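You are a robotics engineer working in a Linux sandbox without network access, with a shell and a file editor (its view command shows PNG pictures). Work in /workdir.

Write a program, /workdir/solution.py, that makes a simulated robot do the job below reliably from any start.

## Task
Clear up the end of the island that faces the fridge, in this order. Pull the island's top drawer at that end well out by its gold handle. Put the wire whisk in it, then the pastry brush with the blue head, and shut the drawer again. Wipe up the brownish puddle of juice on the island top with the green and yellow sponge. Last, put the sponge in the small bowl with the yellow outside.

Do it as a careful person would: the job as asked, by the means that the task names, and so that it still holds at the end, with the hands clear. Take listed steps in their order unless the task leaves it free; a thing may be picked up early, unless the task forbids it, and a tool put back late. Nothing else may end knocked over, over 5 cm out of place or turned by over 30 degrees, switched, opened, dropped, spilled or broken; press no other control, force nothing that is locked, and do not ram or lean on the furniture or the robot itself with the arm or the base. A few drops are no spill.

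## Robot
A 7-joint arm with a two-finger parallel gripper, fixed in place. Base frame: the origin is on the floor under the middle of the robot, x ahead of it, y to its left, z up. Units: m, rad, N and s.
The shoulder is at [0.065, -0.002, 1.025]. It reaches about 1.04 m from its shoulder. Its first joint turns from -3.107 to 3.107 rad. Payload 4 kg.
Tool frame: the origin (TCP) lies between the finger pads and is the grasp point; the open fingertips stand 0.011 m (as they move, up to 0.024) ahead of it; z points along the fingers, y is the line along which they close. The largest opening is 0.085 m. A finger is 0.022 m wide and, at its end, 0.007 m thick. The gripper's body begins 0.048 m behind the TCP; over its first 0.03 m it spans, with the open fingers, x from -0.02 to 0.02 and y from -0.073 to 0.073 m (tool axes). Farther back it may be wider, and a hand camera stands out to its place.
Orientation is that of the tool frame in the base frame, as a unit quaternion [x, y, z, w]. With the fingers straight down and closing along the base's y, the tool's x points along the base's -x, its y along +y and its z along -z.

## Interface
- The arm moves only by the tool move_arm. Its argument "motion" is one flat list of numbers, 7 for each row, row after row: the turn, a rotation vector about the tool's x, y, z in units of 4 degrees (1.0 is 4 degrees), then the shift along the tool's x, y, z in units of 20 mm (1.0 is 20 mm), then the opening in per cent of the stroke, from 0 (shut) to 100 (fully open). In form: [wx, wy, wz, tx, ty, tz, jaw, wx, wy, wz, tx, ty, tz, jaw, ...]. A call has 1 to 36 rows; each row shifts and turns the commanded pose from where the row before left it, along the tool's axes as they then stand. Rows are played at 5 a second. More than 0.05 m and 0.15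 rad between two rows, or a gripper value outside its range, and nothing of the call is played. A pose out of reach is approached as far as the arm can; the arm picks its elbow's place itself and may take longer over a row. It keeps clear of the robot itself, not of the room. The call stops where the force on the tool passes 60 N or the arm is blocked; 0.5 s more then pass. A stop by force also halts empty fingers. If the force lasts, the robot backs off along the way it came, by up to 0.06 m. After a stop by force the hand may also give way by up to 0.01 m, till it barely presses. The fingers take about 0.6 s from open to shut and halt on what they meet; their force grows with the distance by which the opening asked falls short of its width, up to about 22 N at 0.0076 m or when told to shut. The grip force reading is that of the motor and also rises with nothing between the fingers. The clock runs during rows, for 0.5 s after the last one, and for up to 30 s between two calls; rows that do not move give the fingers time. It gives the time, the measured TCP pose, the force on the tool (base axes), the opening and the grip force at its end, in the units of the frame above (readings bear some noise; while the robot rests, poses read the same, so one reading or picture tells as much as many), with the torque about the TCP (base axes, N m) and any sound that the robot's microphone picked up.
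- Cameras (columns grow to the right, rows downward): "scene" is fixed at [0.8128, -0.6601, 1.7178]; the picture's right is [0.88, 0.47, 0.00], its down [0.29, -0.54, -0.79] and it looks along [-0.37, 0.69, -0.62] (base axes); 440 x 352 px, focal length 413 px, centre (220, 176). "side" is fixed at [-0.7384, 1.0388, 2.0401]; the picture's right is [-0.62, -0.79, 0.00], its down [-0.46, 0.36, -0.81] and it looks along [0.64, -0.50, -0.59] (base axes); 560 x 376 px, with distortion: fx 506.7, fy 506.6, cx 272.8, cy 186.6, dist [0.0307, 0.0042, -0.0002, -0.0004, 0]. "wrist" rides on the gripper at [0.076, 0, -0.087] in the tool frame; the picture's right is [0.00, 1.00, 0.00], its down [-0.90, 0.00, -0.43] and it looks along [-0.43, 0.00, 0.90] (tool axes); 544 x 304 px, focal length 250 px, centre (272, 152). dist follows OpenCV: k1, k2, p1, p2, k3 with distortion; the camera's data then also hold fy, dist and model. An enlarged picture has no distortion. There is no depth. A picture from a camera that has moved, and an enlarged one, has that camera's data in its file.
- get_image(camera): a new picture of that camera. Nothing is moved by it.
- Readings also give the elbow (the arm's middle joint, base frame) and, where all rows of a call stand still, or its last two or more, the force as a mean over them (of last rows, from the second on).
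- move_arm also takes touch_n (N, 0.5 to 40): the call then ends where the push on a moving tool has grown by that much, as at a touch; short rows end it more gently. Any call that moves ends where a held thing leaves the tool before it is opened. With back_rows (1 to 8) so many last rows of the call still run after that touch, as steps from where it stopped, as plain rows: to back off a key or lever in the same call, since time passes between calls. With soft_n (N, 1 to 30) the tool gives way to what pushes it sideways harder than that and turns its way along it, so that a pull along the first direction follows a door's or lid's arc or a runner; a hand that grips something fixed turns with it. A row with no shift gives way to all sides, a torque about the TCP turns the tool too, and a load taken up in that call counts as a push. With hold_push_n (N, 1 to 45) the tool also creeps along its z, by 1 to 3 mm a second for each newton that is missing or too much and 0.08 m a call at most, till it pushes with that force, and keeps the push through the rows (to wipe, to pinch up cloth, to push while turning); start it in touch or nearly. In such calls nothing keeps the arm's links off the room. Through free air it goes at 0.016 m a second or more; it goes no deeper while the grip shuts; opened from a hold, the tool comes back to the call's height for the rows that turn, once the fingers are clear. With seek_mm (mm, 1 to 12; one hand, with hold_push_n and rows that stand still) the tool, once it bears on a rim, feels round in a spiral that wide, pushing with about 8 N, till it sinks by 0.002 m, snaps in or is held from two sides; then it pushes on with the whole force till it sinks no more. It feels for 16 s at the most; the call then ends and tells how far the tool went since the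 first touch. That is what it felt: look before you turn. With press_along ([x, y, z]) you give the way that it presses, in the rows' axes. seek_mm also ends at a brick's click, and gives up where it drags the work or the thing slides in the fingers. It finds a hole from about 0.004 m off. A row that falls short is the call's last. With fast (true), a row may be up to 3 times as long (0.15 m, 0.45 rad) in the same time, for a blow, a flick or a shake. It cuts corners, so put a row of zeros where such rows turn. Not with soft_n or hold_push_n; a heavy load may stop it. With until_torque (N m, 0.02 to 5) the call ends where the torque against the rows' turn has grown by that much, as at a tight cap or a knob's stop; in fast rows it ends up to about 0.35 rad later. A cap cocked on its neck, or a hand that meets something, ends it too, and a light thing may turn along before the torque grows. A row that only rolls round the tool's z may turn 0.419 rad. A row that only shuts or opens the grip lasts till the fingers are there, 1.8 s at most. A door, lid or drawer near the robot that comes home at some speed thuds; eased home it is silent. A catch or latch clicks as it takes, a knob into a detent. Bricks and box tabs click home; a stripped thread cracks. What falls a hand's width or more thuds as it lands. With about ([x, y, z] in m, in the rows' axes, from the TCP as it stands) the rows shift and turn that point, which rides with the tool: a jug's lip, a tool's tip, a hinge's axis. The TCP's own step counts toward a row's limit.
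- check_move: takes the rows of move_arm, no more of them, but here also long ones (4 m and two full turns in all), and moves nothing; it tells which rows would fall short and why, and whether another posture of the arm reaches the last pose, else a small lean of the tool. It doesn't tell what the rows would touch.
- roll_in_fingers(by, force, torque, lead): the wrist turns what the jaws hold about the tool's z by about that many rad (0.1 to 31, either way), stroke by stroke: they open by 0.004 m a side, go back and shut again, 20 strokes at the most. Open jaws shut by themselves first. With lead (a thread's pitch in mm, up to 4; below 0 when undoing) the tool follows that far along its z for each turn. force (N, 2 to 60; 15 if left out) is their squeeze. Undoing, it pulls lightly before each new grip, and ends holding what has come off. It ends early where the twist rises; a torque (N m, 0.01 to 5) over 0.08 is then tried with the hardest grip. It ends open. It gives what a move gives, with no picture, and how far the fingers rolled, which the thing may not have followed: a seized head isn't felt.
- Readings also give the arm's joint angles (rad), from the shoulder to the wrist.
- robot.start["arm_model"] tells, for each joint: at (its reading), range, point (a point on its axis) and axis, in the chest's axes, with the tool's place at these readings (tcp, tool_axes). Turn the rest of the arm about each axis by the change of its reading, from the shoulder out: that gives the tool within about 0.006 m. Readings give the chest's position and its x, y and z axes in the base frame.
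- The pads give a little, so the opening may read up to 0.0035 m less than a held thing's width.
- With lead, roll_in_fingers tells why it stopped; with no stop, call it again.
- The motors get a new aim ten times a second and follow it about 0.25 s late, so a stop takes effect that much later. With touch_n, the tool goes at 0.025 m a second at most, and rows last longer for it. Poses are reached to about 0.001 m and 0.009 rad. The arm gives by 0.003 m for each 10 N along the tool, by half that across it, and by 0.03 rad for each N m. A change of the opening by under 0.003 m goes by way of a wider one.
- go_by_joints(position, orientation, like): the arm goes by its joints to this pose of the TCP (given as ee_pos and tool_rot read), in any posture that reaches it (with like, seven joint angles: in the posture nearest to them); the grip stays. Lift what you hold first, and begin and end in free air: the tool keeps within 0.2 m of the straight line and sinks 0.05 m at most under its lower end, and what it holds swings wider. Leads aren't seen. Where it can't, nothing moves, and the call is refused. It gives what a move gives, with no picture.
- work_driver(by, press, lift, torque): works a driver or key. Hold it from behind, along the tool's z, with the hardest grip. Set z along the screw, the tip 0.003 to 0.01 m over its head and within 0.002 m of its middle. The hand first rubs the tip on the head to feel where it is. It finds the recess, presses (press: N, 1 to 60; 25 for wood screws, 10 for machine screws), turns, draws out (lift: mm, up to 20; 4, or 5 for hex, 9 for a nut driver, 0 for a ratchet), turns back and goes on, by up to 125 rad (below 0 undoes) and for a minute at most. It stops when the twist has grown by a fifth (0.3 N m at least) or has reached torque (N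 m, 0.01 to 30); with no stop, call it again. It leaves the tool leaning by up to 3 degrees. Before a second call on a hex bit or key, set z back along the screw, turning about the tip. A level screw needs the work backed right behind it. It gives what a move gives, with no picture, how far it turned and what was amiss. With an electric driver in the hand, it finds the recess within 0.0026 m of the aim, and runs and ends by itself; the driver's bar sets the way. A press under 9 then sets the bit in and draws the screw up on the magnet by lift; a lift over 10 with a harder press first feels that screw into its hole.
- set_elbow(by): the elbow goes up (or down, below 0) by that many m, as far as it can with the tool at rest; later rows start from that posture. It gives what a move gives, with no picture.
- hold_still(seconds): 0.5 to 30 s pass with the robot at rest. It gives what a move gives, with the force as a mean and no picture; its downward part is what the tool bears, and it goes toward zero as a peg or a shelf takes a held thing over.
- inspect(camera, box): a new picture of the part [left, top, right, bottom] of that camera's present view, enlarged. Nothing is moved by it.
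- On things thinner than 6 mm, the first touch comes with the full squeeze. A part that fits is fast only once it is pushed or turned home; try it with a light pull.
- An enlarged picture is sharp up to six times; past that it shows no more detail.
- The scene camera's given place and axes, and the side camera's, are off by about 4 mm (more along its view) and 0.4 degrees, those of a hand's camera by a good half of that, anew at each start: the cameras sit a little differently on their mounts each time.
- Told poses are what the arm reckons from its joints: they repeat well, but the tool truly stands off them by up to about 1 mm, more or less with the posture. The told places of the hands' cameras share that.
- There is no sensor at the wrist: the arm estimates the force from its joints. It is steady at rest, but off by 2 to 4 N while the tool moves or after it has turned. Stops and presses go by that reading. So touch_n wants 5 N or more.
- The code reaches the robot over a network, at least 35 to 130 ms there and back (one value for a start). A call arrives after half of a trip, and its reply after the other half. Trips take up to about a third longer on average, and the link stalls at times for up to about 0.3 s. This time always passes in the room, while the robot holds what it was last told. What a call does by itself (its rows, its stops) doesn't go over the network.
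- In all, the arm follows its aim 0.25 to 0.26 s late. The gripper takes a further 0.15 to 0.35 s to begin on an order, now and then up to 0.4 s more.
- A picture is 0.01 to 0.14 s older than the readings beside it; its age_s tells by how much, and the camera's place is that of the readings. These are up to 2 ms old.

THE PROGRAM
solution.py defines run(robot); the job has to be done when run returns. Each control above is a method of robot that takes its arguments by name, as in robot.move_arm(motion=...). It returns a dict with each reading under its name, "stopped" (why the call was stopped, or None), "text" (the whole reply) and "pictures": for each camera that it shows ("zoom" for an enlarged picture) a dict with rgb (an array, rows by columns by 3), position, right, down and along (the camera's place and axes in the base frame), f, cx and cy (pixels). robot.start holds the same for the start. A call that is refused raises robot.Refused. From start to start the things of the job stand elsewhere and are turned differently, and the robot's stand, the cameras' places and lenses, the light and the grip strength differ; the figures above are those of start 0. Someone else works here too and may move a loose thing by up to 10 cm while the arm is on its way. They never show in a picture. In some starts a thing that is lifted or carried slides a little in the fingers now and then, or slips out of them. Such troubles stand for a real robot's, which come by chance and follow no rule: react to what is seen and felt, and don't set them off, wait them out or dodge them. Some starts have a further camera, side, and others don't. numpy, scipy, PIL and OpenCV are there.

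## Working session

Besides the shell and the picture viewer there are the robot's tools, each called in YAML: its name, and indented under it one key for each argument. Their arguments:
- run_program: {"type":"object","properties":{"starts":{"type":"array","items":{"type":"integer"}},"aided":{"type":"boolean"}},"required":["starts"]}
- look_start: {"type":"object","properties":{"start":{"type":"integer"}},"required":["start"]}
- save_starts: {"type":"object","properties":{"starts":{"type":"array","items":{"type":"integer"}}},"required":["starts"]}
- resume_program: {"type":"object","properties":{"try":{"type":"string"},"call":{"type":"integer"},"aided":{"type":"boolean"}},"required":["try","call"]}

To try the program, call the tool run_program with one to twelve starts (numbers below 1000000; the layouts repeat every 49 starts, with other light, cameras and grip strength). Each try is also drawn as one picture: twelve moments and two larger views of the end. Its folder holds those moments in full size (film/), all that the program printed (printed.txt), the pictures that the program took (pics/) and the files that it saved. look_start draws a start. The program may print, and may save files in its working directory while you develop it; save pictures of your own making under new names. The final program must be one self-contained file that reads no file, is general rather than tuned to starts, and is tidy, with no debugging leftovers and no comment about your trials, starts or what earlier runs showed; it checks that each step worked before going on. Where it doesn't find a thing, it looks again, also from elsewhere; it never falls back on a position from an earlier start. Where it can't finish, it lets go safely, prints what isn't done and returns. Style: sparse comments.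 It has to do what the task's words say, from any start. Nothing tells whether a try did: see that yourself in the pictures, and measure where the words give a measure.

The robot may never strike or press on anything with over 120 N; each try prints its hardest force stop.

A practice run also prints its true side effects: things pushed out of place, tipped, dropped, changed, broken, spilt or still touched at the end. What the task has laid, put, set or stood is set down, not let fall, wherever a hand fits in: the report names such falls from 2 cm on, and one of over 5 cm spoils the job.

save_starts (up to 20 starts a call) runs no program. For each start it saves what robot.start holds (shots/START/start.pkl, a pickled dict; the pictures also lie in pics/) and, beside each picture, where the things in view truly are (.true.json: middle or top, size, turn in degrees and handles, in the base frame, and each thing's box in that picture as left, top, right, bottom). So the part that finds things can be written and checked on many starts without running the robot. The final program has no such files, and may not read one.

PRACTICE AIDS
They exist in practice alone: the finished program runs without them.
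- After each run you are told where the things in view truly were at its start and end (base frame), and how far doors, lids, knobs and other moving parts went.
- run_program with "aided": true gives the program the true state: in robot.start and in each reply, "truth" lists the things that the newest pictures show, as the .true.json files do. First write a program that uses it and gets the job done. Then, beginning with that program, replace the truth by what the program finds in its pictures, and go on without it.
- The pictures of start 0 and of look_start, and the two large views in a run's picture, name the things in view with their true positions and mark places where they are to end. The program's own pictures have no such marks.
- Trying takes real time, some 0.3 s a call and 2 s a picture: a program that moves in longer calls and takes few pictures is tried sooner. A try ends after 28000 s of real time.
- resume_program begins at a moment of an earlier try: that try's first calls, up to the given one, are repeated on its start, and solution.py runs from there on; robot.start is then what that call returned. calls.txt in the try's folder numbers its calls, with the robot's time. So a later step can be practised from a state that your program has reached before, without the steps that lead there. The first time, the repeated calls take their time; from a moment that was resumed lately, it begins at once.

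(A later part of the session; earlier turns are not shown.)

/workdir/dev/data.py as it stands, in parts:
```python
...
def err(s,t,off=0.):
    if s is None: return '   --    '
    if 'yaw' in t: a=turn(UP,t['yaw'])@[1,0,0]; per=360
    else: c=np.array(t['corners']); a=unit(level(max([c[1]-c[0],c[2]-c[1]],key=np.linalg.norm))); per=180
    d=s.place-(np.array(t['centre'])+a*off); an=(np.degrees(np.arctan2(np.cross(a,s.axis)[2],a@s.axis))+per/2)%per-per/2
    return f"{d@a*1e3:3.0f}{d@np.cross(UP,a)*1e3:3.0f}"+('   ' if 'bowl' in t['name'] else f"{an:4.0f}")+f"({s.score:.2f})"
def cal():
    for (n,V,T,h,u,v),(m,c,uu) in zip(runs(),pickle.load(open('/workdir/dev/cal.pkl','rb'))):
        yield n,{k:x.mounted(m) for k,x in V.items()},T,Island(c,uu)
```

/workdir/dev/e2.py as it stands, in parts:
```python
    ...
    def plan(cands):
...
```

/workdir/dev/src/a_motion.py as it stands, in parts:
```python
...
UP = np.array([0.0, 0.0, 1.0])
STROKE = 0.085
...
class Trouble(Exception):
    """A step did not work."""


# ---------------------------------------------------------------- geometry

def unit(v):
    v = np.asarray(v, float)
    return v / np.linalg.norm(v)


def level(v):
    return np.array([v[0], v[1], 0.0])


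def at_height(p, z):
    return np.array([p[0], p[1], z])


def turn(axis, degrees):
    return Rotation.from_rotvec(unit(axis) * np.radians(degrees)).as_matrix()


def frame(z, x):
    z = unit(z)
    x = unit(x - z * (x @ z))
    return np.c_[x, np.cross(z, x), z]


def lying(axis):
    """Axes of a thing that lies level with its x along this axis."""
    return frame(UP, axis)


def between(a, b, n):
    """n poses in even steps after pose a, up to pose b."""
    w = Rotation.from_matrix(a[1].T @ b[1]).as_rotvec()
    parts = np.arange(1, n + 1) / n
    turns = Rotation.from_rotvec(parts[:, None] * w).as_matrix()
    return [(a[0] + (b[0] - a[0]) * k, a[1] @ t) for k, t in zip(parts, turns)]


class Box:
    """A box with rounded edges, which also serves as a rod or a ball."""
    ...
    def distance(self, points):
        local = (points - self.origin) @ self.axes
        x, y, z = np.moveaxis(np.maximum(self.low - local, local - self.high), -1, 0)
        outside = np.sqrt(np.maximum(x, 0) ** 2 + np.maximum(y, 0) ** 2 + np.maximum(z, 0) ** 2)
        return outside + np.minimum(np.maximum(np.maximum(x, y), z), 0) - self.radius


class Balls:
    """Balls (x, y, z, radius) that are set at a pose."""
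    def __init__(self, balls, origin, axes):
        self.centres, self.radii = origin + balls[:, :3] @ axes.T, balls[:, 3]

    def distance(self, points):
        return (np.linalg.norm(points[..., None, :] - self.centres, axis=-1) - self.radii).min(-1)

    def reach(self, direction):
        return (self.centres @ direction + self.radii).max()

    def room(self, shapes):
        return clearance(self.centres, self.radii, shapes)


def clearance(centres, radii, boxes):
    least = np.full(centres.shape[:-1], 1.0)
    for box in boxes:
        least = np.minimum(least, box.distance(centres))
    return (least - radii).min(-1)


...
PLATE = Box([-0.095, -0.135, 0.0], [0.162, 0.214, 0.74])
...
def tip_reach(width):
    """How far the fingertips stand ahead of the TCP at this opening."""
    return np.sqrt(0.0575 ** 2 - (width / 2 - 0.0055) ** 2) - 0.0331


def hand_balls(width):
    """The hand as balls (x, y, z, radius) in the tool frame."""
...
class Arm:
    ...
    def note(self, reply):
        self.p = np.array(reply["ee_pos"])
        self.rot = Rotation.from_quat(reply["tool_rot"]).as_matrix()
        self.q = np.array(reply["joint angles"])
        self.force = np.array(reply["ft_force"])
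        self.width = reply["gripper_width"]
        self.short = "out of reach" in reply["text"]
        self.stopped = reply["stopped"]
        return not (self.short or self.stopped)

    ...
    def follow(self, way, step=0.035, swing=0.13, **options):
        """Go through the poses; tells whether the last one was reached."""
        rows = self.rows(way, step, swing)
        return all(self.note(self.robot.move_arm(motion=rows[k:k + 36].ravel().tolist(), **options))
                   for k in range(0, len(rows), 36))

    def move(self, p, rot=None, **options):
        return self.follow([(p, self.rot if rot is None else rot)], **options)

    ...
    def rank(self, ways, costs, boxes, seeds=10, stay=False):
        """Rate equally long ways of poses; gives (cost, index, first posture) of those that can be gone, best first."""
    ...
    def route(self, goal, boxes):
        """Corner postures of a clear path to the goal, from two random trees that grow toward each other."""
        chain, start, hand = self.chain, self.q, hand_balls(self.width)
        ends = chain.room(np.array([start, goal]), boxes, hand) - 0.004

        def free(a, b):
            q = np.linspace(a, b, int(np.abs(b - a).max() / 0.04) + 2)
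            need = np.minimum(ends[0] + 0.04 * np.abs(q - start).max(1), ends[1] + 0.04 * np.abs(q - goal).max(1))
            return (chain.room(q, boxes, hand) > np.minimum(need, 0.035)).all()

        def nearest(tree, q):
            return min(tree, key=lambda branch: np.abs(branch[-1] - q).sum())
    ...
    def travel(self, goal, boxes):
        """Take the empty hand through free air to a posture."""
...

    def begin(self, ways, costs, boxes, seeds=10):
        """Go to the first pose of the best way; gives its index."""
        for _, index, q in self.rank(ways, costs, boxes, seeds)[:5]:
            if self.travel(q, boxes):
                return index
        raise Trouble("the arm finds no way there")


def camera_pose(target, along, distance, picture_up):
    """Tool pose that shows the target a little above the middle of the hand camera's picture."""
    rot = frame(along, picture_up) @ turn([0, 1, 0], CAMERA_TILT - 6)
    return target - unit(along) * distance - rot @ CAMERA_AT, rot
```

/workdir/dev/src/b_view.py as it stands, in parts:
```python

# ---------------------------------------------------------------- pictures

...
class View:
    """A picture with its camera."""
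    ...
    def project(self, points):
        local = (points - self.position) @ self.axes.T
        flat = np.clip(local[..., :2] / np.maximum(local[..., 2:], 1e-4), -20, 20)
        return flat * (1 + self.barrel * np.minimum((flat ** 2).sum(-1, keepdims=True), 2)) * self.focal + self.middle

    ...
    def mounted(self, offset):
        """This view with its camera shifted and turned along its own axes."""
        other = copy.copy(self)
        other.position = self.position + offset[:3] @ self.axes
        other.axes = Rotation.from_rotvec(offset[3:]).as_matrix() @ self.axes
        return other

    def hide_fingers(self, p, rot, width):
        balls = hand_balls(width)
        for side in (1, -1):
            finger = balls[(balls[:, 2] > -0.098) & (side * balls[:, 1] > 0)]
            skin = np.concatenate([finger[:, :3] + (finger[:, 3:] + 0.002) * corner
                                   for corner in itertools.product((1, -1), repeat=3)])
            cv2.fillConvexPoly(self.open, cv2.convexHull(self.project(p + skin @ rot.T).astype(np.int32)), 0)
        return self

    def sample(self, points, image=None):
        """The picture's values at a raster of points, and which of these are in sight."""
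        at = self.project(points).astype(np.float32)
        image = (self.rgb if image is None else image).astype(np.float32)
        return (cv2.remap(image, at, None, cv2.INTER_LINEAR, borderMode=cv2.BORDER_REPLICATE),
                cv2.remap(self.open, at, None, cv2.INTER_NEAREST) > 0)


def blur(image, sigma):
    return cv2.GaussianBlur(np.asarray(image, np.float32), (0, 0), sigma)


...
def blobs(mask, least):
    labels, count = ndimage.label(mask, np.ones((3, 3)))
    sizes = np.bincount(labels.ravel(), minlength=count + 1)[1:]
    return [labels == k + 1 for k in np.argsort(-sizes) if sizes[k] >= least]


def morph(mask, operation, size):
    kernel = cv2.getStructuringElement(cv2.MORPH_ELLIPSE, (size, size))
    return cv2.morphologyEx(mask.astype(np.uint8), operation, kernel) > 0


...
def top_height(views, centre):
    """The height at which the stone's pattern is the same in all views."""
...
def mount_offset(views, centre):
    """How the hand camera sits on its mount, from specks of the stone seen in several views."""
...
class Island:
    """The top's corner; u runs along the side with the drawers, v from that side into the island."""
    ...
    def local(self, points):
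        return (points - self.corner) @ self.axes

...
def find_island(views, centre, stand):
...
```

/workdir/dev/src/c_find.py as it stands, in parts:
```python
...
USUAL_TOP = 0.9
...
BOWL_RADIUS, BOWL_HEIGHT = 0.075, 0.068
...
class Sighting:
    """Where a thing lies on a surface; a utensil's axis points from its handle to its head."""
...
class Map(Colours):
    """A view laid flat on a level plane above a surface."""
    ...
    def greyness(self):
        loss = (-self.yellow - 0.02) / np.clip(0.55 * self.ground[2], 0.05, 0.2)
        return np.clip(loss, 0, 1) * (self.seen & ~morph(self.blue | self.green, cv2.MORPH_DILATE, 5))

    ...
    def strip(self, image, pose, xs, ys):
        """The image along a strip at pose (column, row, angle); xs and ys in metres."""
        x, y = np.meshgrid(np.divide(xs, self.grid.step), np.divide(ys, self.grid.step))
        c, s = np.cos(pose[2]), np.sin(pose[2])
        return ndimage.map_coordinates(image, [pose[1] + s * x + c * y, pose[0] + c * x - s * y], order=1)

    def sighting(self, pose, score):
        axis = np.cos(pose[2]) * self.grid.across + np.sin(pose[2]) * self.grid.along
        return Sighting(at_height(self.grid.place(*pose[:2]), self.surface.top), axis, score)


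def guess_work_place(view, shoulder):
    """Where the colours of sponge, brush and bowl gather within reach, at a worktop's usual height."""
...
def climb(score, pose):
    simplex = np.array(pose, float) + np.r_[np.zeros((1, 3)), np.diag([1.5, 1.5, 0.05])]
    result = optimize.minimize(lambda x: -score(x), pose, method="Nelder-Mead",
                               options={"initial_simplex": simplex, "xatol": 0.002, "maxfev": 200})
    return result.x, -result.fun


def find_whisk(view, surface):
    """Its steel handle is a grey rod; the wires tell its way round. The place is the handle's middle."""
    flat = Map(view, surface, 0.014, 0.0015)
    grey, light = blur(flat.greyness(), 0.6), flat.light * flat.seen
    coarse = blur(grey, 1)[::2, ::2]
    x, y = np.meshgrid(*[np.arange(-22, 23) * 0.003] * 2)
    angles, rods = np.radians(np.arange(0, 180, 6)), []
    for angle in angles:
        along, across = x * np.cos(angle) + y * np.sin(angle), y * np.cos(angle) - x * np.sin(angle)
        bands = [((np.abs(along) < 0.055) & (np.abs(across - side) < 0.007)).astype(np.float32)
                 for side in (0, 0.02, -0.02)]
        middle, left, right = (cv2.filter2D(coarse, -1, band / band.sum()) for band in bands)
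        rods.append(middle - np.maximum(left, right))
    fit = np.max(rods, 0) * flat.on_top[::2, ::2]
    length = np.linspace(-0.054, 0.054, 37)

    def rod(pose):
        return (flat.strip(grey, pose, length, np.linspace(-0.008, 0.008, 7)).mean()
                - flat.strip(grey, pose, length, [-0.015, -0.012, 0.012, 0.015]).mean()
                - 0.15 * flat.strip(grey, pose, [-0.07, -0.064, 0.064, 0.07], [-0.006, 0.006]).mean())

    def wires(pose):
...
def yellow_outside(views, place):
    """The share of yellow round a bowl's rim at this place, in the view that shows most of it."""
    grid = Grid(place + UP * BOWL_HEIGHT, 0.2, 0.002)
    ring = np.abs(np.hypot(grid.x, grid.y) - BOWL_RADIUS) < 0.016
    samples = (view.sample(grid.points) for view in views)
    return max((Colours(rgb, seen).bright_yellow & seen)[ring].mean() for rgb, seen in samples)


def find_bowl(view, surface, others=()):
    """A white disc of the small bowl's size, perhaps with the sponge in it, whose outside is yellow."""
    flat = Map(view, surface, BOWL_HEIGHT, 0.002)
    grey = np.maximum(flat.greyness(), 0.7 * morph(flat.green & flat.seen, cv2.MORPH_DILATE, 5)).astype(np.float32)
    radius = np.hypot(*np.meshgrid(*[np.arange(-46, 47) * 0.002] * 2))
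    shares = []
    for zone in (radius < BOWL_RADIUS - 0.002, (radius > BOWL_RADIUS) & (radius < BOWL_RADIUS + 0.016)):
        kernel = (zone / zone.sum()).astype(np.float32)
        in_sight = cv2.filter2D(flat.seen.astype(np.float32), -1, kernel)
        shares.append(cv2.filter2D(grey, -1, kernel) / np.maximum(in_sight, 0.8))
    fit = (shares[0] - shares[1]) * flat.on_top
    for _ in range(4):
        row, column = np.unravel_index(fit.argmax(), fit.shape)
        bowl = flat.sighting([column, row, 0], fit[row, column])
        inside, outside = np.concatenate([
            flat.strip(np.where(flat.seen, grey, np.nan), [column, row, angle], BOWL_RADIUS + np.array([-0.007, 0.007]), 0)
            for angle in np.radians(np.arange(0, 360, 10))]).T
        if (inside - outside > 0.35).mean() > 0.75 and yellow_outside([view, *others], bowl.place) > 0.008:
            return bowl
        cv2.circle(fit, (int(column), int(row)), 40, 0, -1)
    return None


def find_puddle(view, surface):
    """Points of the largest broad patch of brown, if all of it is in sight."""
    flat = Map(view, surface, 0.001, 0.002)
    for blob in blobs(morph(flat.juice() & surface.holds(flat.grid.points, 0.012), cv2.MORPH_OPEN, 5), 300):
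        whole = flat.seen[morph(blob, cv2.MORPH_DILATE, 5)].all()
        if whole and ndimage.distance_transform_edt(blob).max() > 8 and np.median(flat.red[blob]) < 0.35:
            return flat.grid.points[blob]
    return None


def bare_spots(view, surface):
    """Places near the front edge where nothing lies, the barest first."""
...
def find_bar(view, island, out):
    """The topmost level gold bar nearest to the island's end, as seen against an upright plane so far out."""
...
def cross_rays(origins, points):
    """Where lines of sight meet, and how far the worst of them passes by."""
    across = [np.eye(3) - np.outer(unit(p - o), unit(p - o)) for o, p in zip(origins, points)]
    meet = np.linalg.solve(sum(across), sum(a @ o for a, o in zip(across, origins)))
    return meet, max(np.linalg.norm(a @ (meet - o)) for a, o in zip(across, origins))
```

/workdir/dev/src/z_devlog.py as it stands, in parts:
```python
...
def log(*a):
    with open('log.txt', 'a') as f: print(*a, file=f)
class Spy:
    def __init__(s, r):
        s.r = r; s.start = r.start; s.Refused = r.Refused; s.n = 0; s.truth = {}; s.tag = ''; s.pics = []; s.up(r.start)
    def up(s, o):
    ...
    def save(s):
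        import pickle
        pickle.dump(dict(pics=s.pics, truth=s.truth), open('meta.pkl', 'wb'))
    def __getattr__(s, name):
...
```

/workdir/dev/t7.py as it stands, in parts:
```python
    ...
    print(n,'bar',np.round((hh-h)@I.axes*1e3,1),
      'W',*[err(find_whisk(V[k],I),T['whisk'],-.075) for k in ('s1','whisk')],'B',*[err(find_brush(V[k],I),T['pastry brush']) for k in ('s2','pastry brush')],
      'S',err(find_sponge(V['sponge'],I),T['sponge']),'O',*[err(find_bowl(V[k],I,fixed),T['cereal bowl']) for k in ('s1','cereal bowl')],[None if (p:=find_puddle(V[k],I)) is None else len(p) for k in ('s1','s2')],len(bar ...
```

```bash
cd /workdir/dev && python3 - <<'EOF'
s=open('src/c_find.py').read()
s=s.replace('''        bands = [((np.abs(along) < 0.055) & (np.abs(across - side) < 0.007)).astype(np.float32)
                 for side in (0, 0.02, -0.02)]
        middle, left, right = (cv2.filter2D(coarse, -1, band / band.sum()) for band in bands)
        rods.append(middle - np.maximum(left, right))
''','''        band = ((np.abs(along) < 0.055) & (np.abs(across) < 0.007)).astype(np.float32)
        middle = cv2.filter2D(coarse, -1, band / band.sum())
        aside = np.round([7 * np.cos(angle), -7 * np.sin(angle)]).astype(int)
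        rods.append(middle - np.maximum(np.roll(middle, aside, (0, 1)), np.roll(middle, -aside, (0, 1))))
''')
a=s.index('def find_bowl'); b=s.index('def find_puddle')
s=s[:a]+'''def find_rims(view, surface, centre=None, half=0.42):
    """White discs of the small bowl's size; the score is the share of the rim that shows."""
    flat = Map(view, surface, BOWL_HEIGHT, 0.002, centre, half)
    grey = np.where(flat.seen & ~morph(flat.green, cv2.MORPH_DILATE, 5), flat.greyness(), np.nan)
    slopes = np.nan_to_num(np.gradient(blur(grey, 0.7))).astype(np.float32)
    offsets = np.mgrid[-42:43, -42:43] * 0.002
    ring = np.exp(-((np.hypot(*offsets) - BOWL_RADIUS) / 0.003) ** 2)
    fit = flat.surface.holds(flat.grid.points) * sum(cv2.filter2D(slope, -1, -ring * offset)
                                                     for slope, offset in zip(slopes, offsets))
    for _ in range(4):
        row, column = np.unravel_index(fit.argmax(), fit.shape)
        inside, outside = np.concatenate([flat.strip(grey, [column, row, angle], BOWL_RADIUS + np.r_[-0.006, 0.006], 0)
                                          for angle in np.radians(np.arange(0, 360, 5))]).T
        sharp = (inside - outside > 0.35).mean()
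        if sharp > max(0.33, 0.75 * np.isfinite(inside - outside).mean()):
            yield flat.sighting([column, row, 0], sharp)
        cv2.circle(fit, (int(column), int(row)), 25, 0, -1)


'''+s[b:]
open('src/c_find.py','w').write(s)

s=open('src/b_view.py').read()
a=s.index('    def hide_fingers'); b=s.index('    def sample')
s=s[:a]+'''    def outline(self, points):
        return cv2.fillConvexPoly(np.zeros_like(self.open), cv2.convexHull(self.project(points).astype(np.int32)), 1)

    def hide(self, balls):
        corners = np.array(list(itertools.product((1, -1), repeat=3)))[:, None] @ balls.axes.T
        self.open = self.open & ~self.outline((balls.centres + (balls.radii[:, None] + 0.002) * corners).reshape(-1, 3))

    def hide_fingers(self, p, rot, width):
        balls = hand_balls(width)
        for side in (1, -1):
            self.hide(Balls(balls[(balls[:, 2] > -0.098) & (side * balls[:, 1] > 0)], p, rot))
        return self

'''+s[b:]
open('src/b_view.py','w').write(s)
s=open('src/a_motion.py').read()
s=s.replace("self.centres, self.radii = origin + balls[:, :3] @ axes.T, balls[:, 3]","self.centres, self.radii, self.axes = origin + balls[:, :3] @ axes.T, balls[:, 3], axes")
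s=s.replace('''    def room(self, shapes):
        return clearance(self.centres, self.radii, shapes)
''','''    def room(self, shapes, shift=(0, 0, 0)):
        """Least distance to the shapes while the balls are moved by shift."""
        steps = np.linspace(0, 1, int(np.linalg.norm(shift) / 0.015) + 1)[:, None, None]
        return clearance(self.centres + steps * np.asarray(shift), self.radii, shapes).min()
''')
s=s.replace("hand_balls(self.width)\n        ends","hand_balls(max(self.width, self.opening))\n        ends")
s=s.replace('''        self.width = reply["gripper_width"]
''','''        self.width, self.squeeze = reply["gripper_width"], reply["grip_force"]
''')
open('src/a_motion.py','w').write(s)
EOF
cat > src/d_things.py <<'EOF'


# ---------------------------------------------------------------- the things' shapes

@dataclass(eq=False)
class Thing:
    """A thing to pick up, in its own axes about the place that its finder gives."""
    name: str
    find: Callable
    shade: Callable     # marks the gripped part in a Map
    span: tuple         # that part's ends,
    width: float        # its width
    height: float       # and the height of its outline
    grips: tuple        # places to grip along it, the best first
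    openings: tuple
    squeezed: float     # opening that holds it
    sole: float         # height of the fingertips over its underside
    pitch: float        # best lean of the tool along it
    balls: np.ndarray

    @property
    def middle(self):
        return (self.balls[:, 0].min() + self.balls[:, 0].max()) / 2

    def refind(self, view, surface, sight):
        """A closer fit of the gripped part, or None where it no longer lies as sighted."""
        flat = Map(view, surface, self.height, 0.001, sight.place, 0.16)
        shade = np.where(flat.on_top, blur(self.shade(flat), 1.2), np.nan)
        xs, half = np.linspace(*self.span, 40), self.width / 2

        def fit(pose):
            inside = flat.strip(shade, pose, xs, np.linspace(0.001 - half, half - 0.001, 7))
            beside = flat.strip(shade, pose, xs, np.outer([-1, 1], [half + 0.002, half + 0.005]).ravel())
            contrast = inside.mean(0) - beside.mean(0)
            return np.nanmean(contrast) if np.isfinite(contrast).sum() > 10 else 0.0

        angle = np.arctan2(sight.axis @ surface.v, sight.axis @ surface.u)
        found = flat.sighting(*climb(fit, [*flat.grid.half, angle]))
        found.place -= found.axis * ((found.place - sight.place) @ found.axis)
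        close = np.linalg.norm(found.place - sight.place) < 0.01 and found.axis @ sight.axis > 0.99
        return found if close and found.score > 0.5 else None


WHISK = Thing("whisk", find_whisk, Map.greyness, (-0.052, 0.052), 0.019, 0.015, (0.025, -0.01), (0.046, 0.032),
              0.0, 0.0015, 10, np.r_[np.linspace([-0.06, 0, 0.0095, 0.0095], [0.06, 0, 0.018, 0.0095], 9),
                                     np.linspace([0.08, 0, 0.02, 0.012], [0.19, 0, 0.028, 0.028], 6)])
BRUSH = Thing("brush", find_brush, Map.woodenness, (-0.09, 0.04), 0.019, 0.007, (0.0, 0.025, -0.03), (0.046, 0.032),
              0.0, 0.001, 0, np.r_[np.linspace([-0.095, 0, 0.009, 0.009], [0.04, 0, 0.009, 0.009], 10),
                                   np.linspace([0.055, 0.01, 0.009, 0.009], [0.095, 0.01, 0.009, 0.009], 4),
                                   np.linspace([0.055, -0.01, 0.009, 0.009], [0.095, -0.01, 0.009, 0.009], 4)])
SPONGE = Thing("sponge", find_sponge, Map.sponginess, (-0.04, 0.04), 0.06, 0.032, (0.0,), (0.085, 0.072),
               0.032, 0.006, 28, np.array([(x, y, 0.016, 0.016) for x in np.linspace(-0.031, 0.031, 5)
                                           for y in (-0.015, 0.015)]))
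BOWL_BALLS = np.array([(r * np.cos(a), r * np.sin(a), z, 0.005) for a in np.radians(np.arange(0, 360, 10))
                       for r, z in ((0.072, 0.064), (0.066, 0.046), (0.054, 0.028))])


@dataclass
class Hold:
    """A way to hold a thing: the tool's pose in the thing's axes."""
    thing: Thing
    tcp: np.ndarray
    rot: np.ndarray
    roll: float
    opening: float
    cost: float = 0.0

    def pose(self, place, axes):
        return place + axes @ self.tcp, axes @ self.rot

    def approach(self, sight, distance):
        """The pose so far short of the grip."""
        p, rot = self.pose(sight.place, lying(sight.axis))
        return p + turn(sight.axis, self.roll) @ UP * distance, rot

    def load(self):
        """The thing's balls in the tool frame."""
        return np.c_[(self.thing.balls[:, :3] - self.tcp) @ self.rot, self.thing.balls[:, 3]]

    def with_hand(self):
        return np.r_[self.load(), hand_balls(self.thing.squeezed or self.thing.width + 0.01)]


def holds(thing, sight, neighbours):
    """For each lean of the tool, the hold that best keeps clear of the neighbours."""
    for flip, pitch, roll in itertools.product((1, -1), (-28, -14, 0, 14, 28, 42), (0, 14, -14, 28, -28)):
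        rot = turn([1, 0, 0], roll) @ frame(-UP, np.array([flip, 0, 0])) @ turn([0, 1, 0], pitch)
        clear = []
        for (i, grip), (j, opening) in itertools.product(enumerate(thing.grips), enumerate(thing.openings)):
            point = np.array([grip, 0, min(thing.height, 0.02)])
            depth = max(Balls(hand_balls(w), point, rot).reach(-UP) for w in (opening, thing.squeezed or thing.width))
            hold = Hold(thing, point + rot[:, 2] * (depth + thing.sole) / rot[2, 2], rot, roll, opening)
            room = Balls(hand_balls(opening), *hold.approach(sight, 0)).room(neighbours)
            hold.cost = (abs(pitch - thing.pitch) / 50 + 0.3 * (pitch < 0) + abs(roll) * (2 - j) / 40
                         + 0.2 * (i + j) + 100 * max(0, 0.008 - room))
            clear += [hold] * bool(room > -0.008)
        if clear:
            yield min(clear, key=lambda hold: hold.cost)


class Drawer:
    """Its parts are measured from the middle of the handle, in the island's axes."""

    FACE, INSIDE, FLOOR = 0.027, 0.048, -0.053

    def __init__(self, island, handle):
        self.island, self.home, self.out = island, handle, 0.0
        self.contents = []

    def handle(self, out=None):
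        return self.home - self.island.v * (self.out if out is None else out)

    def box(self, low, high):
        return Box(low, high, self.handle(), self.island.axes)

    def bulk(self):
        return self.box([-0.395, self.FACE, -0.085], [0.395, self.out + self.INSIDE, 0.07])

    def walls(self):
        return [self.box([-0.395, self.FACE, -0.085], [0.395, self.INSIDE, 0.07]),
                self.box([-0.38, self.INSIDE, -0.06], [0.38, 0.06, 0.04]),
                self.box([-0.38, self.INSIDE, -0.06], [-0.36, 0.6, 0.04]),
                self.box([0.36, self.INSIDE, -0.06], [0.38, 0.6, 0.04]),
                self.island.box([0, 0, -0.03], [3, 1, 0])]

    def gap(self):
        """Width of the slot between the front and the top's edge."""
        return -self.island.local(self.handle())[1] - self.INSIDE

    def floor(self):
        return Island(self.handle() + self.island.axes @ [-0.36, 0.06, self.FLOOR], self.island.u, (0.72, 0.45))

    def free_run(self):
        """How far it can come out before its front meets the robot's pedestal."""
        edge = np.linspace([-0.395, self.FACE, -0.08], [0.395, self.FACE, -0.08], 400) @ self.island.axes.T
        return next((out for out in np.arange(0, 0.46, 0.002) if PLATE.distance(self.handle(out) + edge).min() < 0.001),
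                    0.46)

    def inside(self, view):
        """The view, cut down to what shows through the slot."""
        front = [self.handle() + self.island.axes @ [u, self.INSIDE + 0.004, 0.07] for u in (-0.36, 0.36)]
        for z in (0, -0.03):
            edge = [self.island.point(self.island.local(p)[0], -0.004, z) for p in front]
            view.open = view.open & view.outline(np.array(front + edge))
        return view

    def note_contents(self, view):
        floor = self.floor()
        flat = Map(view, floor, 0.01, 0.003)
        odd = ((np.abs(flat.red) > 0.15) | (np.abs(flat.yellow) > 0.2)) & flat.seen & floor.holds(flat.grid.points, 0.015)
        for blob in blobs(morph(odd, cv2.MORPH_OPEN, 5), 60):
            at = floor.local(flat.grid.points[blob])
            self.contents.append(floor.box(at.min(0) - [0, 0.05, 0.01], at.max(0) + [0, 0.05, 0.03]))
EOF
cat > src/e_job.py <<'EOF'


# ---------------------------------------------------------------- the job

class Job:
    def __init__(self, robot):
        self.robot, self.arm = robot, Arm(robot)
        self.mount = np.zeros(6)
        self.views = [View(picture) for name, picture in robot.start["pictures"].items() if name != "wrist"]
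        self.island = self.drawer = self.bowl = self.puddle = self.hold = None
        self.sighted = {}

    # ------------------------------------------------------------ looking

    def surroundings(self):
        """What the arm keeps off on its ways: the island, the low things on it and the tall ones at its back."""
        if self.island is None:
            return [Box([-2, -2, 0], [2, 2, USUAL_TOP + 0.09])]
        box = self.island.box
        return [box([0, 0, -1], [3, 1, 0]), box([0.02, 0.03, 0], [3, 1, 0.055]), box([0, 0.66, 0], [3, 1, 0.24]),
                *([self.drawer.bulk()] if self.drawer else [])]

    def neighbours(self, thing):
        shapes = [Balls(other.balls, sight.place, lying(sight.axis))
                  for other, sight in self.sighted.items() if other is not thing]
        return shapes + ([] if self.bowl is None else [Balls(BOWL_BALLS, self.bowl, np.eye(3))])

    def picture(self):
        view = View(self.robot.get_image(camera="wrist")["pictures"]["wrist"]).mounted(self.mount)
        if self.hold:
            view.hide(Balls(self.hold.load(), self.arm.p, self.arm.rot))
        return view.hide_fingers(self.arm.p, self.arm.rot, self.arm.width)

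    def look_from(self, poses, costs):
        self.arm.opening = STROKE
        self.arm.begin([[pose] for pose in poses], costs, self.surroundings(), 400 // len(poses))
        return self.picture()

    def look(self, target, distance, heading=0, slant=0):
        """A picture of a place on the top, as nearly from this heading and slant as the arm allows."""
        out, poses, costs = unit(level(target - self.arm.chain.shoulder)), [], []
        for lean, yaw in itertools.product((-24, -12, 0, 12, 24, 36), range(-120, 121, 30)):
            poses.append(camera_pose(target, turn(np.cross(out, UP), lean) @ -UP, distance, turn(UP, yaw) @ out))
            costs.append(abs(lean - slant) / 30 + abs(yaw - heading) / 120)
        return self.look_from(poses, costs)

    def search(self, find, near=None, distance=0.36):
        """Look at the place where a thing was, then all over the island's end, till find gives something."""
        stations = [] if near is None else [(near, distance, 0, 0), (near, distance + 0.07, 70, 20)]
        stations += [(self.island.point(u, v), 0.42, heading, 10)
                     for u, v, heading in ((0.15, 0.4, -40), (0.42, 0.42, 0), (0.45, 0.15, 30), (0.15, 0.13, 0))]
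        for station in stations:
            try:
                found = find(self.look(*station))
            except Trouble:
                continue
            if found is not None:
                return found
        return None

    def locate(self, thing):
        """Where the thing lies now, from a picture that has it well in the middle."""
        sight = self.sighted.pop(thing, None)
        for _ in range(3):
            near = sight and sight.place + sight.axis * thing.middle
            sight = self.search(lambda view: thing.find(view, self.island), near)
            if sight is None:
                return None
            self.sighted[thing] = sight
            if near is not None and np.linalg.norm(sight.place + sight.axis * thing.middle - near) < 0.06:
                break
        return sight

    def find_bowl(self, view):
        return next((rim.place for rim in find_rims(view, self.island)
                     if rim.score > 0.5 and yellow_outside([view, *self.views], rim.place) > 0.008), None)

    def survey(self):
        """Find the island and the things on it."""
        shoulder = self.arm.chain.shoulder
        guesses = [guess_work_place(view, shoulder) for view in self.views]
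        guesses += [at_height(shoulder + turn(UP, a) @ [0.5, 0, 0], USUAL_TOP) for a in (30, -15, 75, -60)]
        for centre in (guess for guess in guesses if guess is not None):
            out = unit(level(centre - shoulder))
            views = [self.look(centre + 0.2 * out, 0.42), self.look(centre - 0.08 * out + 0.15 * np.cross(out, UP), 0.42),
                     self.look(centre, 0.42, 30)]
            self.island = find_island(views, at_height(centre, top_height(views, centre)), shoulder)
            if self.island:
                break
        else:
            raise Trouble("the island's corner was not found")
        centre = at_height(centre, self.feel_top(views[-1]))
        self.mount = mount_offset(views, centre)
        views = [view.mounted(self.mount) for view in views]
        self.island = Island(at_height(self.island.corner, centre[2]), self.island.u)
        views.append(self.look(self.island.point(0.3, 0.38), 0.42, slant=12))
        self.island = find_island(views, centre, shoulder) or self.island
        self.views += views
        for thing in (WHISK, BRUSH, SPONGE):
            sights = [sight for view in views if (sight := thing.find(view, self.island))]
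            if sights:
                self.sighted[thing] = max(sights, key=lambda sight: sight.score)
        self.bowl, self.puddle = self.find_bowl(views[-1]), find_puddle(views[-1], self.island)
        if self.bowl is None:
            self.bowl = self.search(self.find_bowl)

    def feel_top(self, view):
        """The top's height, by a touch on bare stone."""
        arm = self.arm
        for spot in bare_spots(view, self.island):
            rot = frame(-UP, level(spot - arm.chain.shoulder))
            touch = spot + UP * tip_reach(0)
            ranked = arm.rank([[(touch + UP * 0.09, rot), (touch, rot)]], [0], self.surroundings())
            arm.opening = 0.0
            if not ranked or not arm.travel(ranked[0][2], self.surroundings()):
                continue
            arm.move(touch + UP * 0.04, rot)
            arm.move(touch - UP * 0.025, rot, step=0.002, touch_n=6)
            height, touched = arm.p[2] - tip_reach(0), arm.stopped
            arm.move(touch + UP * 0.09, rot)
            if touched and abs(height - spot[2]) < 0.02:
                return height
        raise Trouble("the island's top was not felt")

    # ------------------------------------------------------------ the drawer

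    def find_handle(self, out=0.0):
        island, eyes, marks = self.island, [], []
        for u, dip in ((0.42, 50), (0.42, 25), (0.3, 38), (0.55, 38), (0.42, 15)):
            along = turn(island.u, -dip) @ island.v
            rolls = range(-90, 91, 30)
            poses = [camera_pose(island.point(u, -out - 0.01, -0.11), along, 0.3, turn(along, r) @ UP) for r in rolls]
            try:
                view = self.look_from(poses, [0] * len(poses))
            except Trouble:
                continue
            mark = find_bar(view, island, out)
            if mark is None:
                continue
            for eye, other in zip(eyes, marks):
                handle, miss = cross_rays([eye, view.position], [other, mark])
                if miss < 0.006 and abs(island.local(handle)[1] + out) < 0.06:
                    return handle
            eyes.append(view.position)
            marks.append(mark)
        raise Trouble("the drawer's handle was not found")

    def slide_drawer(self, goals, stop):
        """Take the handle to the first of these travels that the arm can do, creeping up to a stop expected there."""
        arm, drawer, v = self.arm, self.drawer, self.island.v
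        arm.opening, plans = 0.034, []
        for side, dip, yaw in itertools.product((1, -1), (12, 24, 34), (-40, -20, 0, 20, 40)):
            rot = frame(turn(self.island.u, -dip) @ v, side * self.island.u) @ turn([0, 1, 0], yaw)
            depth = max(Balls(hand_balls(w), np.zeros(3), rot).reach(v) for w in (arm.opening, 0.012))
            grip = drawer.handle() - v * max(0, depth + 0.004 - drawer.FACE)
            for goal in goals:
                way = [(grip - rot[:, 2] * 0.08, rot), (grip, rot)]
                way += between(way[-1], (grip + v * (drawer.out - goal), rot), 3)
                plans.append((way + [(way[-1][0] - rot[:, 2] * 0.04, rot)], goal,
                              abs(dip - 20) / 30 + abs(yaw) / 60 + 15 * abs(goal - goals[0])))
        ways, goals, costs = zip(*plans)
        index = arm.begin(ways, costs, self.surroundings()[:3] if goals[0] < drawer.out else self.surroundings(), 6,
                          self.surroundings())
        (grip, rot), goal, start = ways[index][1], goals[index], drawer.out
        arm.move(grip - rot[:, 2] * 0.035, rot)
        if arm.move(grip, rot, step=0.005, touch_n=8):
            arm.grip(0)
        held = 0.006 < arm.width < 0.02
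        if held:
            grip, way = arm.p, np.sign(goal - start)
            creep = abs(goal - stop) < 0.015
            legs = [(stop - way * 0.015, 0.005, 18), (stop + way * 0.012, 0.0015, 7)] if creep else [(goal, 0.005, 18)]
            for out, step, force in legs:
                if way * (out - start) > 0 and not arm.move(grip + v * (start - out), rot, step=step, touch_n=force):
                    break
            if arm.stopped and way > 0:
                arm.move(arm.p + v * 0.0015, rot)
            drawer.out, held = start + (grip - arm.p) @ v, arm.width > 0.006
        arm.grip(0.034)
        arm.move(arm.p - rot[:, 2] * 0.05, rot)
        return held

    def work_drawer(self, goals, stop):
        for _ in range(3):
            if self.slide_drawer(goals, stop):
                if min(goals) - 0.02 < self.drawer.out < max(goals) + (0.02 if stop else 0.005):
                    return
            else:
                self.drawer.out = max(0, (self.drawer.home - self.find_handle(self.drawer.out)) @ self.island.v)
        raise Trouble(f"the drawer stays {self.drawer.out:.2f} m out")

    def look_into_drawer(self, u=0.36):
        drawer, island = self.drawer, self.island
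        target, poses, costs = drawer.floor().point(u, drawer.gap() / 2), [], []
        for lean, yaw in itertools.product((-8, 4, 14), range(0, 360, 30)):
            poses.append(camera_pose(target, turn(island.u, lean) @ -UP, 0.45, turn(UP, yaw) @ island.v))
            costs.append(abs(lean - 4) / 20 + abs(np.sin(np.radians(yaw))))
        return drawer.inside(self.look_from(poses, costs))

    def open_drawer(self):
        self.drawer = Drawer(self.island, self.find_handle())
        stop = self.drawer.free_run()
        self.work_drawer([min(stop, 0.4)] + [out for out in (0.35, 0.3, 0.25) if out < stop - 0.02], stop)
        if self.drawer.gap() < 0.135:
            raise Trouble(f"it meets the robot's pedestal after {self.drawer.out:.2f} m, which leaves no room for the hand")
        self.drawer.note_contents(self.look_into_drawer())

    def shut_drawer(self):
        self.work_drawer([0.0], 0.0)

    # ------------------------------------------------------------ picking and carrying

    def take(self, thing, onward):
        """Pick the thing up in the hold that suits one of the ways that onward(sight, hold) offers; gives that way."""
        arm = self.arm
        for _ in range(5):
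            sight = self.locate(thing)
            if sight is None:
                raise Missing(f"the {thing.name} was not found")
            options = list(holds(thing, sight, self.neighbours(thing)))
            starts = [[hold.approach(sight, 0.08), hold.approach(sight, 0)] for hold in options]
            ranked = arm.rank(starts, [hold.cost for hold in options], self.surroundings(), 6)
            plans = [(options[k], starts[k] + way, options[k].cost + cost)
                     for _, k, _ in ranked[:12] for way, cost in onward(sight, options[k])]
            arm.opening = thing.openings[0]
            hold, way, _ = plans[arm.begin([p[1] for p in plans], [p[2] for p in plans], self.surroundings(), 5)]
            sight = thing.refind(self.picture(), self.island, sight)
            if sight is None:
                continue
            arm.opening = hold.opening
            if arm.move(*hold.approach(sight, 0.04)) and arm.move(*hold.approach(sight, 0), step=0.005, touch_n=8):
                arm.grip(thing.squeezed)
                if self.feels(thing):
                    self.hold = hold
                    return way[2:]
                arm.grip(hold.opening)
            arm.move(*hold.approach(sight, 0.08))
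        raise Trouble(f"the {thing.name} could not be gripped")

    def feels(self, thing):
        if thing.squeezed:
            return self.arm.width > thing.squeezed + 0.0007
        return abs(self.arm.width - thing.width) < 0.007

    def check_hold(self):
        """Raises Slipped where the thing is gone, and notes where it was lost."""
        hold, arm = self.hold, self.arm
        if not self.feels(hold.thing):
            axes = arm.rot @ hold.rot.T
            self.sighted[hold.thing] = Sighting(at_height(arm.p - axes @ hold.tcp, self.island.top), unit(level(axes[:, 0])))
            self.hold = None
            raise Slipped(f"the {hold.thing.name} slipped out")

    def carry(self, way, step=0.03, **options):
        arrived = self.arm.follow(way, step, **options)
        self.check_hold()
        if not arrived:
            raise Trouble(f"the arm was stopped while carrying the {self.hold.thing.name}")

    def let_go(self):
        """Set down what is held on whatever is below, and lift the hand clear."""
        arm = self.arm
        if self.hold:
            arm.move(at_height(arm.p, self.island.top - 0.16), step=0.005, touch_n=6)
            arm.grip(self.hold.thing.width + 0.012)
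            self.hold = None
        if self.island and arm.p[2] < self.island.top + 0.1:
            arm.move(at_height(arm.p, self.island.top + 0.11))

    def persist(self, action):
        """Try again after a slip or a stop."""
        for left in range(4, -1, -1):
            try:
                return action()
            except Trouble as trouble:
                if not left or isinstance(trouble, Missing):
                    raise
                self.let_go()

    # ------------------------------------------------------------ the utensils

    def ways_into_drawer(self, sight, hold):
        """Ways that lay the utensil along the slot. A leaning hand lays it farther back, which leaves more room."""
        island, drawer, thing, plans = self.island, self.drawer, hold.thing, []
        floor, gap, balls = drawer.floor(), drawer.gap(), hold.with_hand()
        lanes = [gap / 2] if gap < 0.2 else [0.085, gap - 0.09]
        for side, lean, u, lane in itertools.product((1, -1), (0, 14), np.arange(0.13, 0.45, 0.04), lanes):
            tilt = turn(island.u, lean)
            axes = tilt @ lying(side * island.u) @ turn([1, 0, 0], -hold.roll)
            up = tilt @ UP / (tilt @ UP)[2]
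            gate = island.point(island.local(floor.corner)[0] + u, -lane, -0.038)
            p, rot = hold.pose(gate - axes @ [thing.middle, 0, thing.height], axes)
            under = -Balls(balls, p, rot).reach(-UP)
            down, over = p + up * (floor.top - under), p + up * (island.top + 0.045 - under)
            room = Balls(balls, down, rot).room(drawer.walls(), over - down)
            if room < 0.002:
                continue
            apart = Balls(balls, down, rot).room(drawer.contents)
            cost = 30 * max(0, 0.02 - room) + 60 * max(0, 0.012 - apart) + lane
            cost += 0.4 * (lean > 0) if thing is BRUSH else 0.4 * (lean == 0 and gap < 0.2) + u
            lift = hold.approach(sight, 0.045)
            edge = over + island.v * (0.07 - island.local(over)[1])
            plans.append(([lift, *between(lift, (edge, rot), 3), (over, rot), (down, rot)], cost, side))
        return [plan[:2] for side in (1, -1) for plan in sorted((p for p in plans if p[2] == side), key=lambda p: p[1])[:8]]

    def lay_in_drawer(self, thing):
        arm = self.arm
        *way, (over, rot), (down, _) = self.take(thing, self.ways_into_drawer)
        hold, neighbours = self.hold, self.neighbours(thing)
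        passed = [pose for a, b in zip(way, way[1:] + [(over, rot)]) for pose in between(a, b, 6)]
        rise = next((z for z in (0, 0.02, 0.04)
                     if all(Balls(hold.with_hand(), p + UP * z, r).room(neighbours) > 0.02 for p, r in passed)), 0.05)
        self.carry([(way[0][0] + UP * rise, arm.rot)], step=0.015)
        self.carry([(p + UP * rise, r) for p, r in way[1:] + [(over, rot)]] + [(over, rot)])
        arm.move(down + 0.008 * unit(down - over), rot, step=0.005, touch_n=7)
        laid = self.feels(thing) and arm.p[2] < down[2] + 0.02
        if laid:
            axes = rot @ hold.rot.T
            self.drawer.contents.append(Balls(thing.balls, down - axes @ hold.tcp, axes))
            arm.grip(thing.width + 0.011)
            self.hold = None
            del self.sighted[thing]
        arm.follow([(over, rot)], step=0.02)
        if not laid:
            self.carry([way[-1]])
            raise Trouble(f"the {thing.name} met something on its way into the drawer")

    def stow(self, thing):
        try:
            self.persist(lambda: self.lay_in_drawer(thing))
        except Missing:
            pass
        if not any(thing.find(self.look_into_drawer(u), self.drawer.floor()) for u in (0.25, 0.45)):
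            raise Trouble(f"the {thing.name} is not seen in the drawer")
EOF
python3 - <<'EOF'
s=open('/workdir/dev/src/a_motion.py').read()
s=s.replace('''    """A step did not work."""
''','''    """A step did not work."""


class Missing(Trouble):
    """A thing is nowhere to be seen."""


class Slipped(Trouble):
    """A thing has left the fingers."""
''')
s=s.replace('''    def begin(self, ways, costs, boxes, seeds=10):''','''    def begin(self, ways, costs, boxes, seeds=10, on_the_way=None):''').replace("if self.travel(q, boxes):\n                return index","if self.travel(q, on_the_way or boxes):\n                return index")
open('/workdir/dev/src/a_motion.py','w').write(s)
EOF
cat > r1.py <<'EOF'
def run(robot):
    import traceback, time
    robot=Spy(robot); j=Job(robot); t0=time.process_time()
    try:
        for name,f in [('survey',j.survey),('open',j.open_drawer),('whisk',lambda:j.stow(WHISK)),('brush',lambda:j.stow(BRUSH)),('shut',j.shut_drawer)]:
            robot.tag=name; log('==',name)
            try: f(); print(name,robot.n,end='; ')
            except Trouble as e:
                print(name,'FAILED',e,robot.n); log(traceback.format_exc()); j.let_go()
                if name=='survey': break
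            if name=='open' and j.drawer: print('out %.3f'%j.drawer.out,len(j.drawer.contents),end='; ')
        print('cpu',round(time.process_time()-t0))
    finally:
        robot.extra=dict(mount=j.mount,island=j.island and (j.island.corner,j.island.u)); robot.save()
EOF
sed -i 's/pickle.dump(dict(pics=s.pics, truth=s.truth)/pickle.dump(dict(pics=s.pics, truth=s.truth, extra=s.extra)/; s/s.pics = \[\];/s.pics = []; s.extra = None;/' src/z_devlog.py
cat > mk.sh <<'EOF'
#!/bin/sh
cd /workdir/dev && cat src/[a-y]_*.py ${1:+src/z_devlog.py} $1 > ../solution.py && python3 -m py_compile ../solution.py && rm -rf ../__pycache__
EOF
chmod +x mk.sh; ./mk.sh r1.py
cat > t9.py <<'EOF'
from data import *
for n,V,T,I in cal():
    print(n,*[[err(s,T['cereal bowl']) for s in find_rims(V[k],I)] for k in ('s1','s2','whisk','cereal bowl')])
    print('    ',*[err(th.refind(V[k],I,th.find(V[k],I)),T[k],o) for th,k,o in ((WHISK,'whisk',-.075),(BRUSH,'pastry brush',0),(SPONGE,'sponge',0))])
EOF
python3 t9.py
```

```text
34 [' -5  1   (0.44)'] [] [' -3 -0   (0.43)'] ['  1  3   (0.83)']
       0 -3   2(0.60)  -2 -0   0(0.83)  -0 -0   0(0.85)
42 ['  1  3   (0.88)'] [] [] [' -2  0   (1.00)']
      -4 -1   1(0.67)  -3 -1  -0(0.84)   1 -0  -0(0.84)
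5 ['  5 -3   (0.69)'] [] ['  3 -2   (0.69)'] ['  2  1   (0.94)']
      -2  0   1(0.67)  -3  0   1(0.77)   0 -1  -0(0.84)
0 [] [] [] [' -3  4   (0.76)']
       3 -3  -0(0.72)   0 -4  -1(0.71)   1 -3  -0(0.88)
11 [] [] [] [' -0 -3   (0.99)']
      -4 -1   1(0.70)  -3 -0   0(0.60)  -0 -1  -0(0.83)
16 [] [] ['  2  3   (0.53)'] [' -1 -4   (0.90)']
      -1 -3   0(0.60)  -2 -0  -0(0.84)   0 -1  -0(0.80)
2 [] [] [' -5 -1   (0.36)'] [' -1  3   (0.89)']
      -2 -3   2(0.70)  -1 -1   1(0.68)   0  1   0(0.86)
22 ['  1 -2   (0.71)'] [] [' -2  5   (0.53)'] ['  2  4   (0.85)']
      -0 -2   1(0.57)  -2  1  -0(0.84)   2 -0   0(0.85)
31 [] [] [] ['  1 -5   (0.76)']
       2 -5   4(0.50)  -4  0   0(0.82)   1 -0  -1(0.82)
38 [] [] ['  2 -4   (0.36)'] ['  0  2   (1.00)']
      -3  0   1(0.66)  -2 -0  -0(0.82)  -0 -0  -0(0.81)
41 [] [] [] [' -1  3   (1.00)']
      -3 -1   1(0.67)  -1 -1  -0(0.58)   2  1  -0(0.86)
45 [' -5  2   (0.64)'] [] [] ['  2 -1   (1.00)']
      25 -1   0(0.75)  -2 -1   0(0.80)   0  0   0(0.82)
7 ['  3  1   (0.62)'] [] ['  3 -1   (0.67)'] [' -0  4   (0.76)']
      -4 -0   1(0.67)   0 -1   0(0.68)   0 -1  -0(0.87)
```

```bash
cd /workdir/dev && python3 - <<'EOF'
s=open('src/c_find.py').read()
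s=s.replace("ring = np.exp(-((np.hypot(*offsets) - BOWL_RADIUS) / 0.003) ** 2)","ring = np.exp(-((np.hypot(*offsets) - BOWL_RADIUS + 0.003) / 0.003) ** 2)").replace("np.r_[-0.006, 0.006], 0)","np.r_[-0.009, 0.004], 0)")
open('src/c_find.py','w').write(s)
s=open('src/d_things.py').read()
s=s.replace("found.score > 0.5","found.score > 0.35")
open('src/d_things.py','w').write(s)
EOF
python3 t9.py | grep -v '^  '; ./mk.sh r1.py
```

```text
34 [' -1  0   (0.47)'] [] [' -1  0   (0.44)'] [' -0 -2   (1.00)']
42 ['  2  1   (1.00)'] [] [] [' -0  1   (1.00)']
5 ['  1 -1   (0.69)'] [] ['  1 -1   (0.72)'] ['  1 -1   (0.96)']
0 [' -4  0   (1.00)'] [] [] [' -2 -0   (0.99)']
11 ['  1 -1   (1.00)'] [] [] ['  1 -1   (1.00)']
16 ['  0  1   (1.00)'] [] [' -1 -2   (0.68)'] [' -1 -2   (1.00)']
2 [' -3 -1   (1.00)'] [] [' -1 -1   (0.38)'] [' -1  1   (1.00)']
22 [' -0  2   (0.83)'] [] ['  2  2   (0.54)'] [' -0  2   (1.00)']
31 [] [] [] ['  0 -1   (1.00)']
38 [] [] ['  1 -2   (0.38)'] ['  1 -0   (1.00)']
41 [' -1  2   (0.92)'] [] [] [' -1  2   (1.00)']
45 [' -1  0   (0.67)'] [] [] [' -1  0   (1.00)']
7 [' -1 -0   (0.69)'] [] [' -1 -0   (0.69)'] [' -1 -0   (0.96)']
```

run_program:
  starts: [9,5]
  aided: true

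```text
start 9: the program ran to its end; ended at 236 s after 97 calls; force stops 0; side effects: sponge was laid on the spill, not wiped over it; picture: runs/012_start9/film.png
truly, at the start (base frame, m): left top drawer middle [0.618, 0.504, 0.766], slid to 0.0 (shut 0.0, open 0.46); whisk middle [0.27, 0.72, 0.937], turned 90.0 degrees; pastry brush middle [0.319, 0.368, 0.916], turned -20.0 degrees; sponge middle [0.307, 0.492, 0.926]; cereal bowl middle [0.502, 0.732, 0.944], turned 149.0 degrees
truly, at the end (base frame, m): left top drawer middle [0.618, 0.504, 0.766], slid to 0.0 (shut 0.0, open 0.46); whisk middle [0.415, 0.624, 0.769], turned -179.0 degrees; pastry brush middle [0.652, 0.599, 0.757], turned 0.0 degrees; sponge middle [0.307, 0.492, 0.926]; cereal bowl middle [0.502, 0.732, 0.944], turned 149.0 degrees
truly, parts that move: left top drawer slides from 0 (shut) to 460 (open) mm: 0 at the start, 0 to 399.4 on the way, 0 at the end; kitchen scale tare button slides from 0 (shut) to 2 (open) mm: -0 at the start, -0 to -0 on the way, -0 at the end; left pantry door turns from 0 (shut) to 95 (open) degrees: 0 at the start, 0 to 0 on the way, 0 at the end; right pantry door turns from 0 (shut) to 105 (open) degrees: 0 at the start, 0 to 0 on the way, 0 at the end
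survey 16; open 35; out 0.399 1; whisk 56; brush 83; shut 97; cpu 27

start 5: the program ran to its end; ended at 195 s after 81 calls; force stops 0; side effects: sponge was laid on the spill, not wiped over it; picture: runs/012_start5/film.png
truly, at the start (base frame, m): left top drawer middle [0.518, 0.604, 0.766], slid to 0.0 (shut 0.0, open 0.46); whisk middle [0.17, 0.82, 0.937], turned 90.0 degrees; pastry brush middle [0.319, 0.469, 0.916], turned 13.0 degrees; sponge middle [0.236, 0.576, 0.926]; cereal bowl middle [0.318, 0.855, 0.944], turned 117.0 degrees
truly, at the end (base frame, m): left top drawer middle [0.518, 0.604, 0.766], slid to 0.0 (shut 0.0, open 0.46); whisk middle [0.315, 0.521, 0.769], turned 180.0 degrees; pastry brush middle [0.49, 0.493, 0.748], turned -1.0 degrees; sponge middle [0.236, 0.576, 0.926]; cereal bowl middle [0.318, 0.855, 0.944], turned 117.0 degrees
truly, parts that move: left top drawer slides from 0 (shut) to 460 (open) mm: 0 at the start, 0 to 182.5 on the way, 0 at the end; kitchen scale tare button slides from 0 (shut) to 2 (open) mm: -0 at the start, -0 to -0 on the way, -0 at the end; left pantry door turns from 0 (shut) to 95 (open) degrees: 0 at the start, 0 to 0 on the way, 0 at the end; right pantry door turns from 0 (shut) to 105 (open) degrees: 0 at the start, 0 to 0 on the way, 0 at the end
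survey 15; open 35; out 0.183 1; whisk 54; brush 72; shut 81; cpu 30
```

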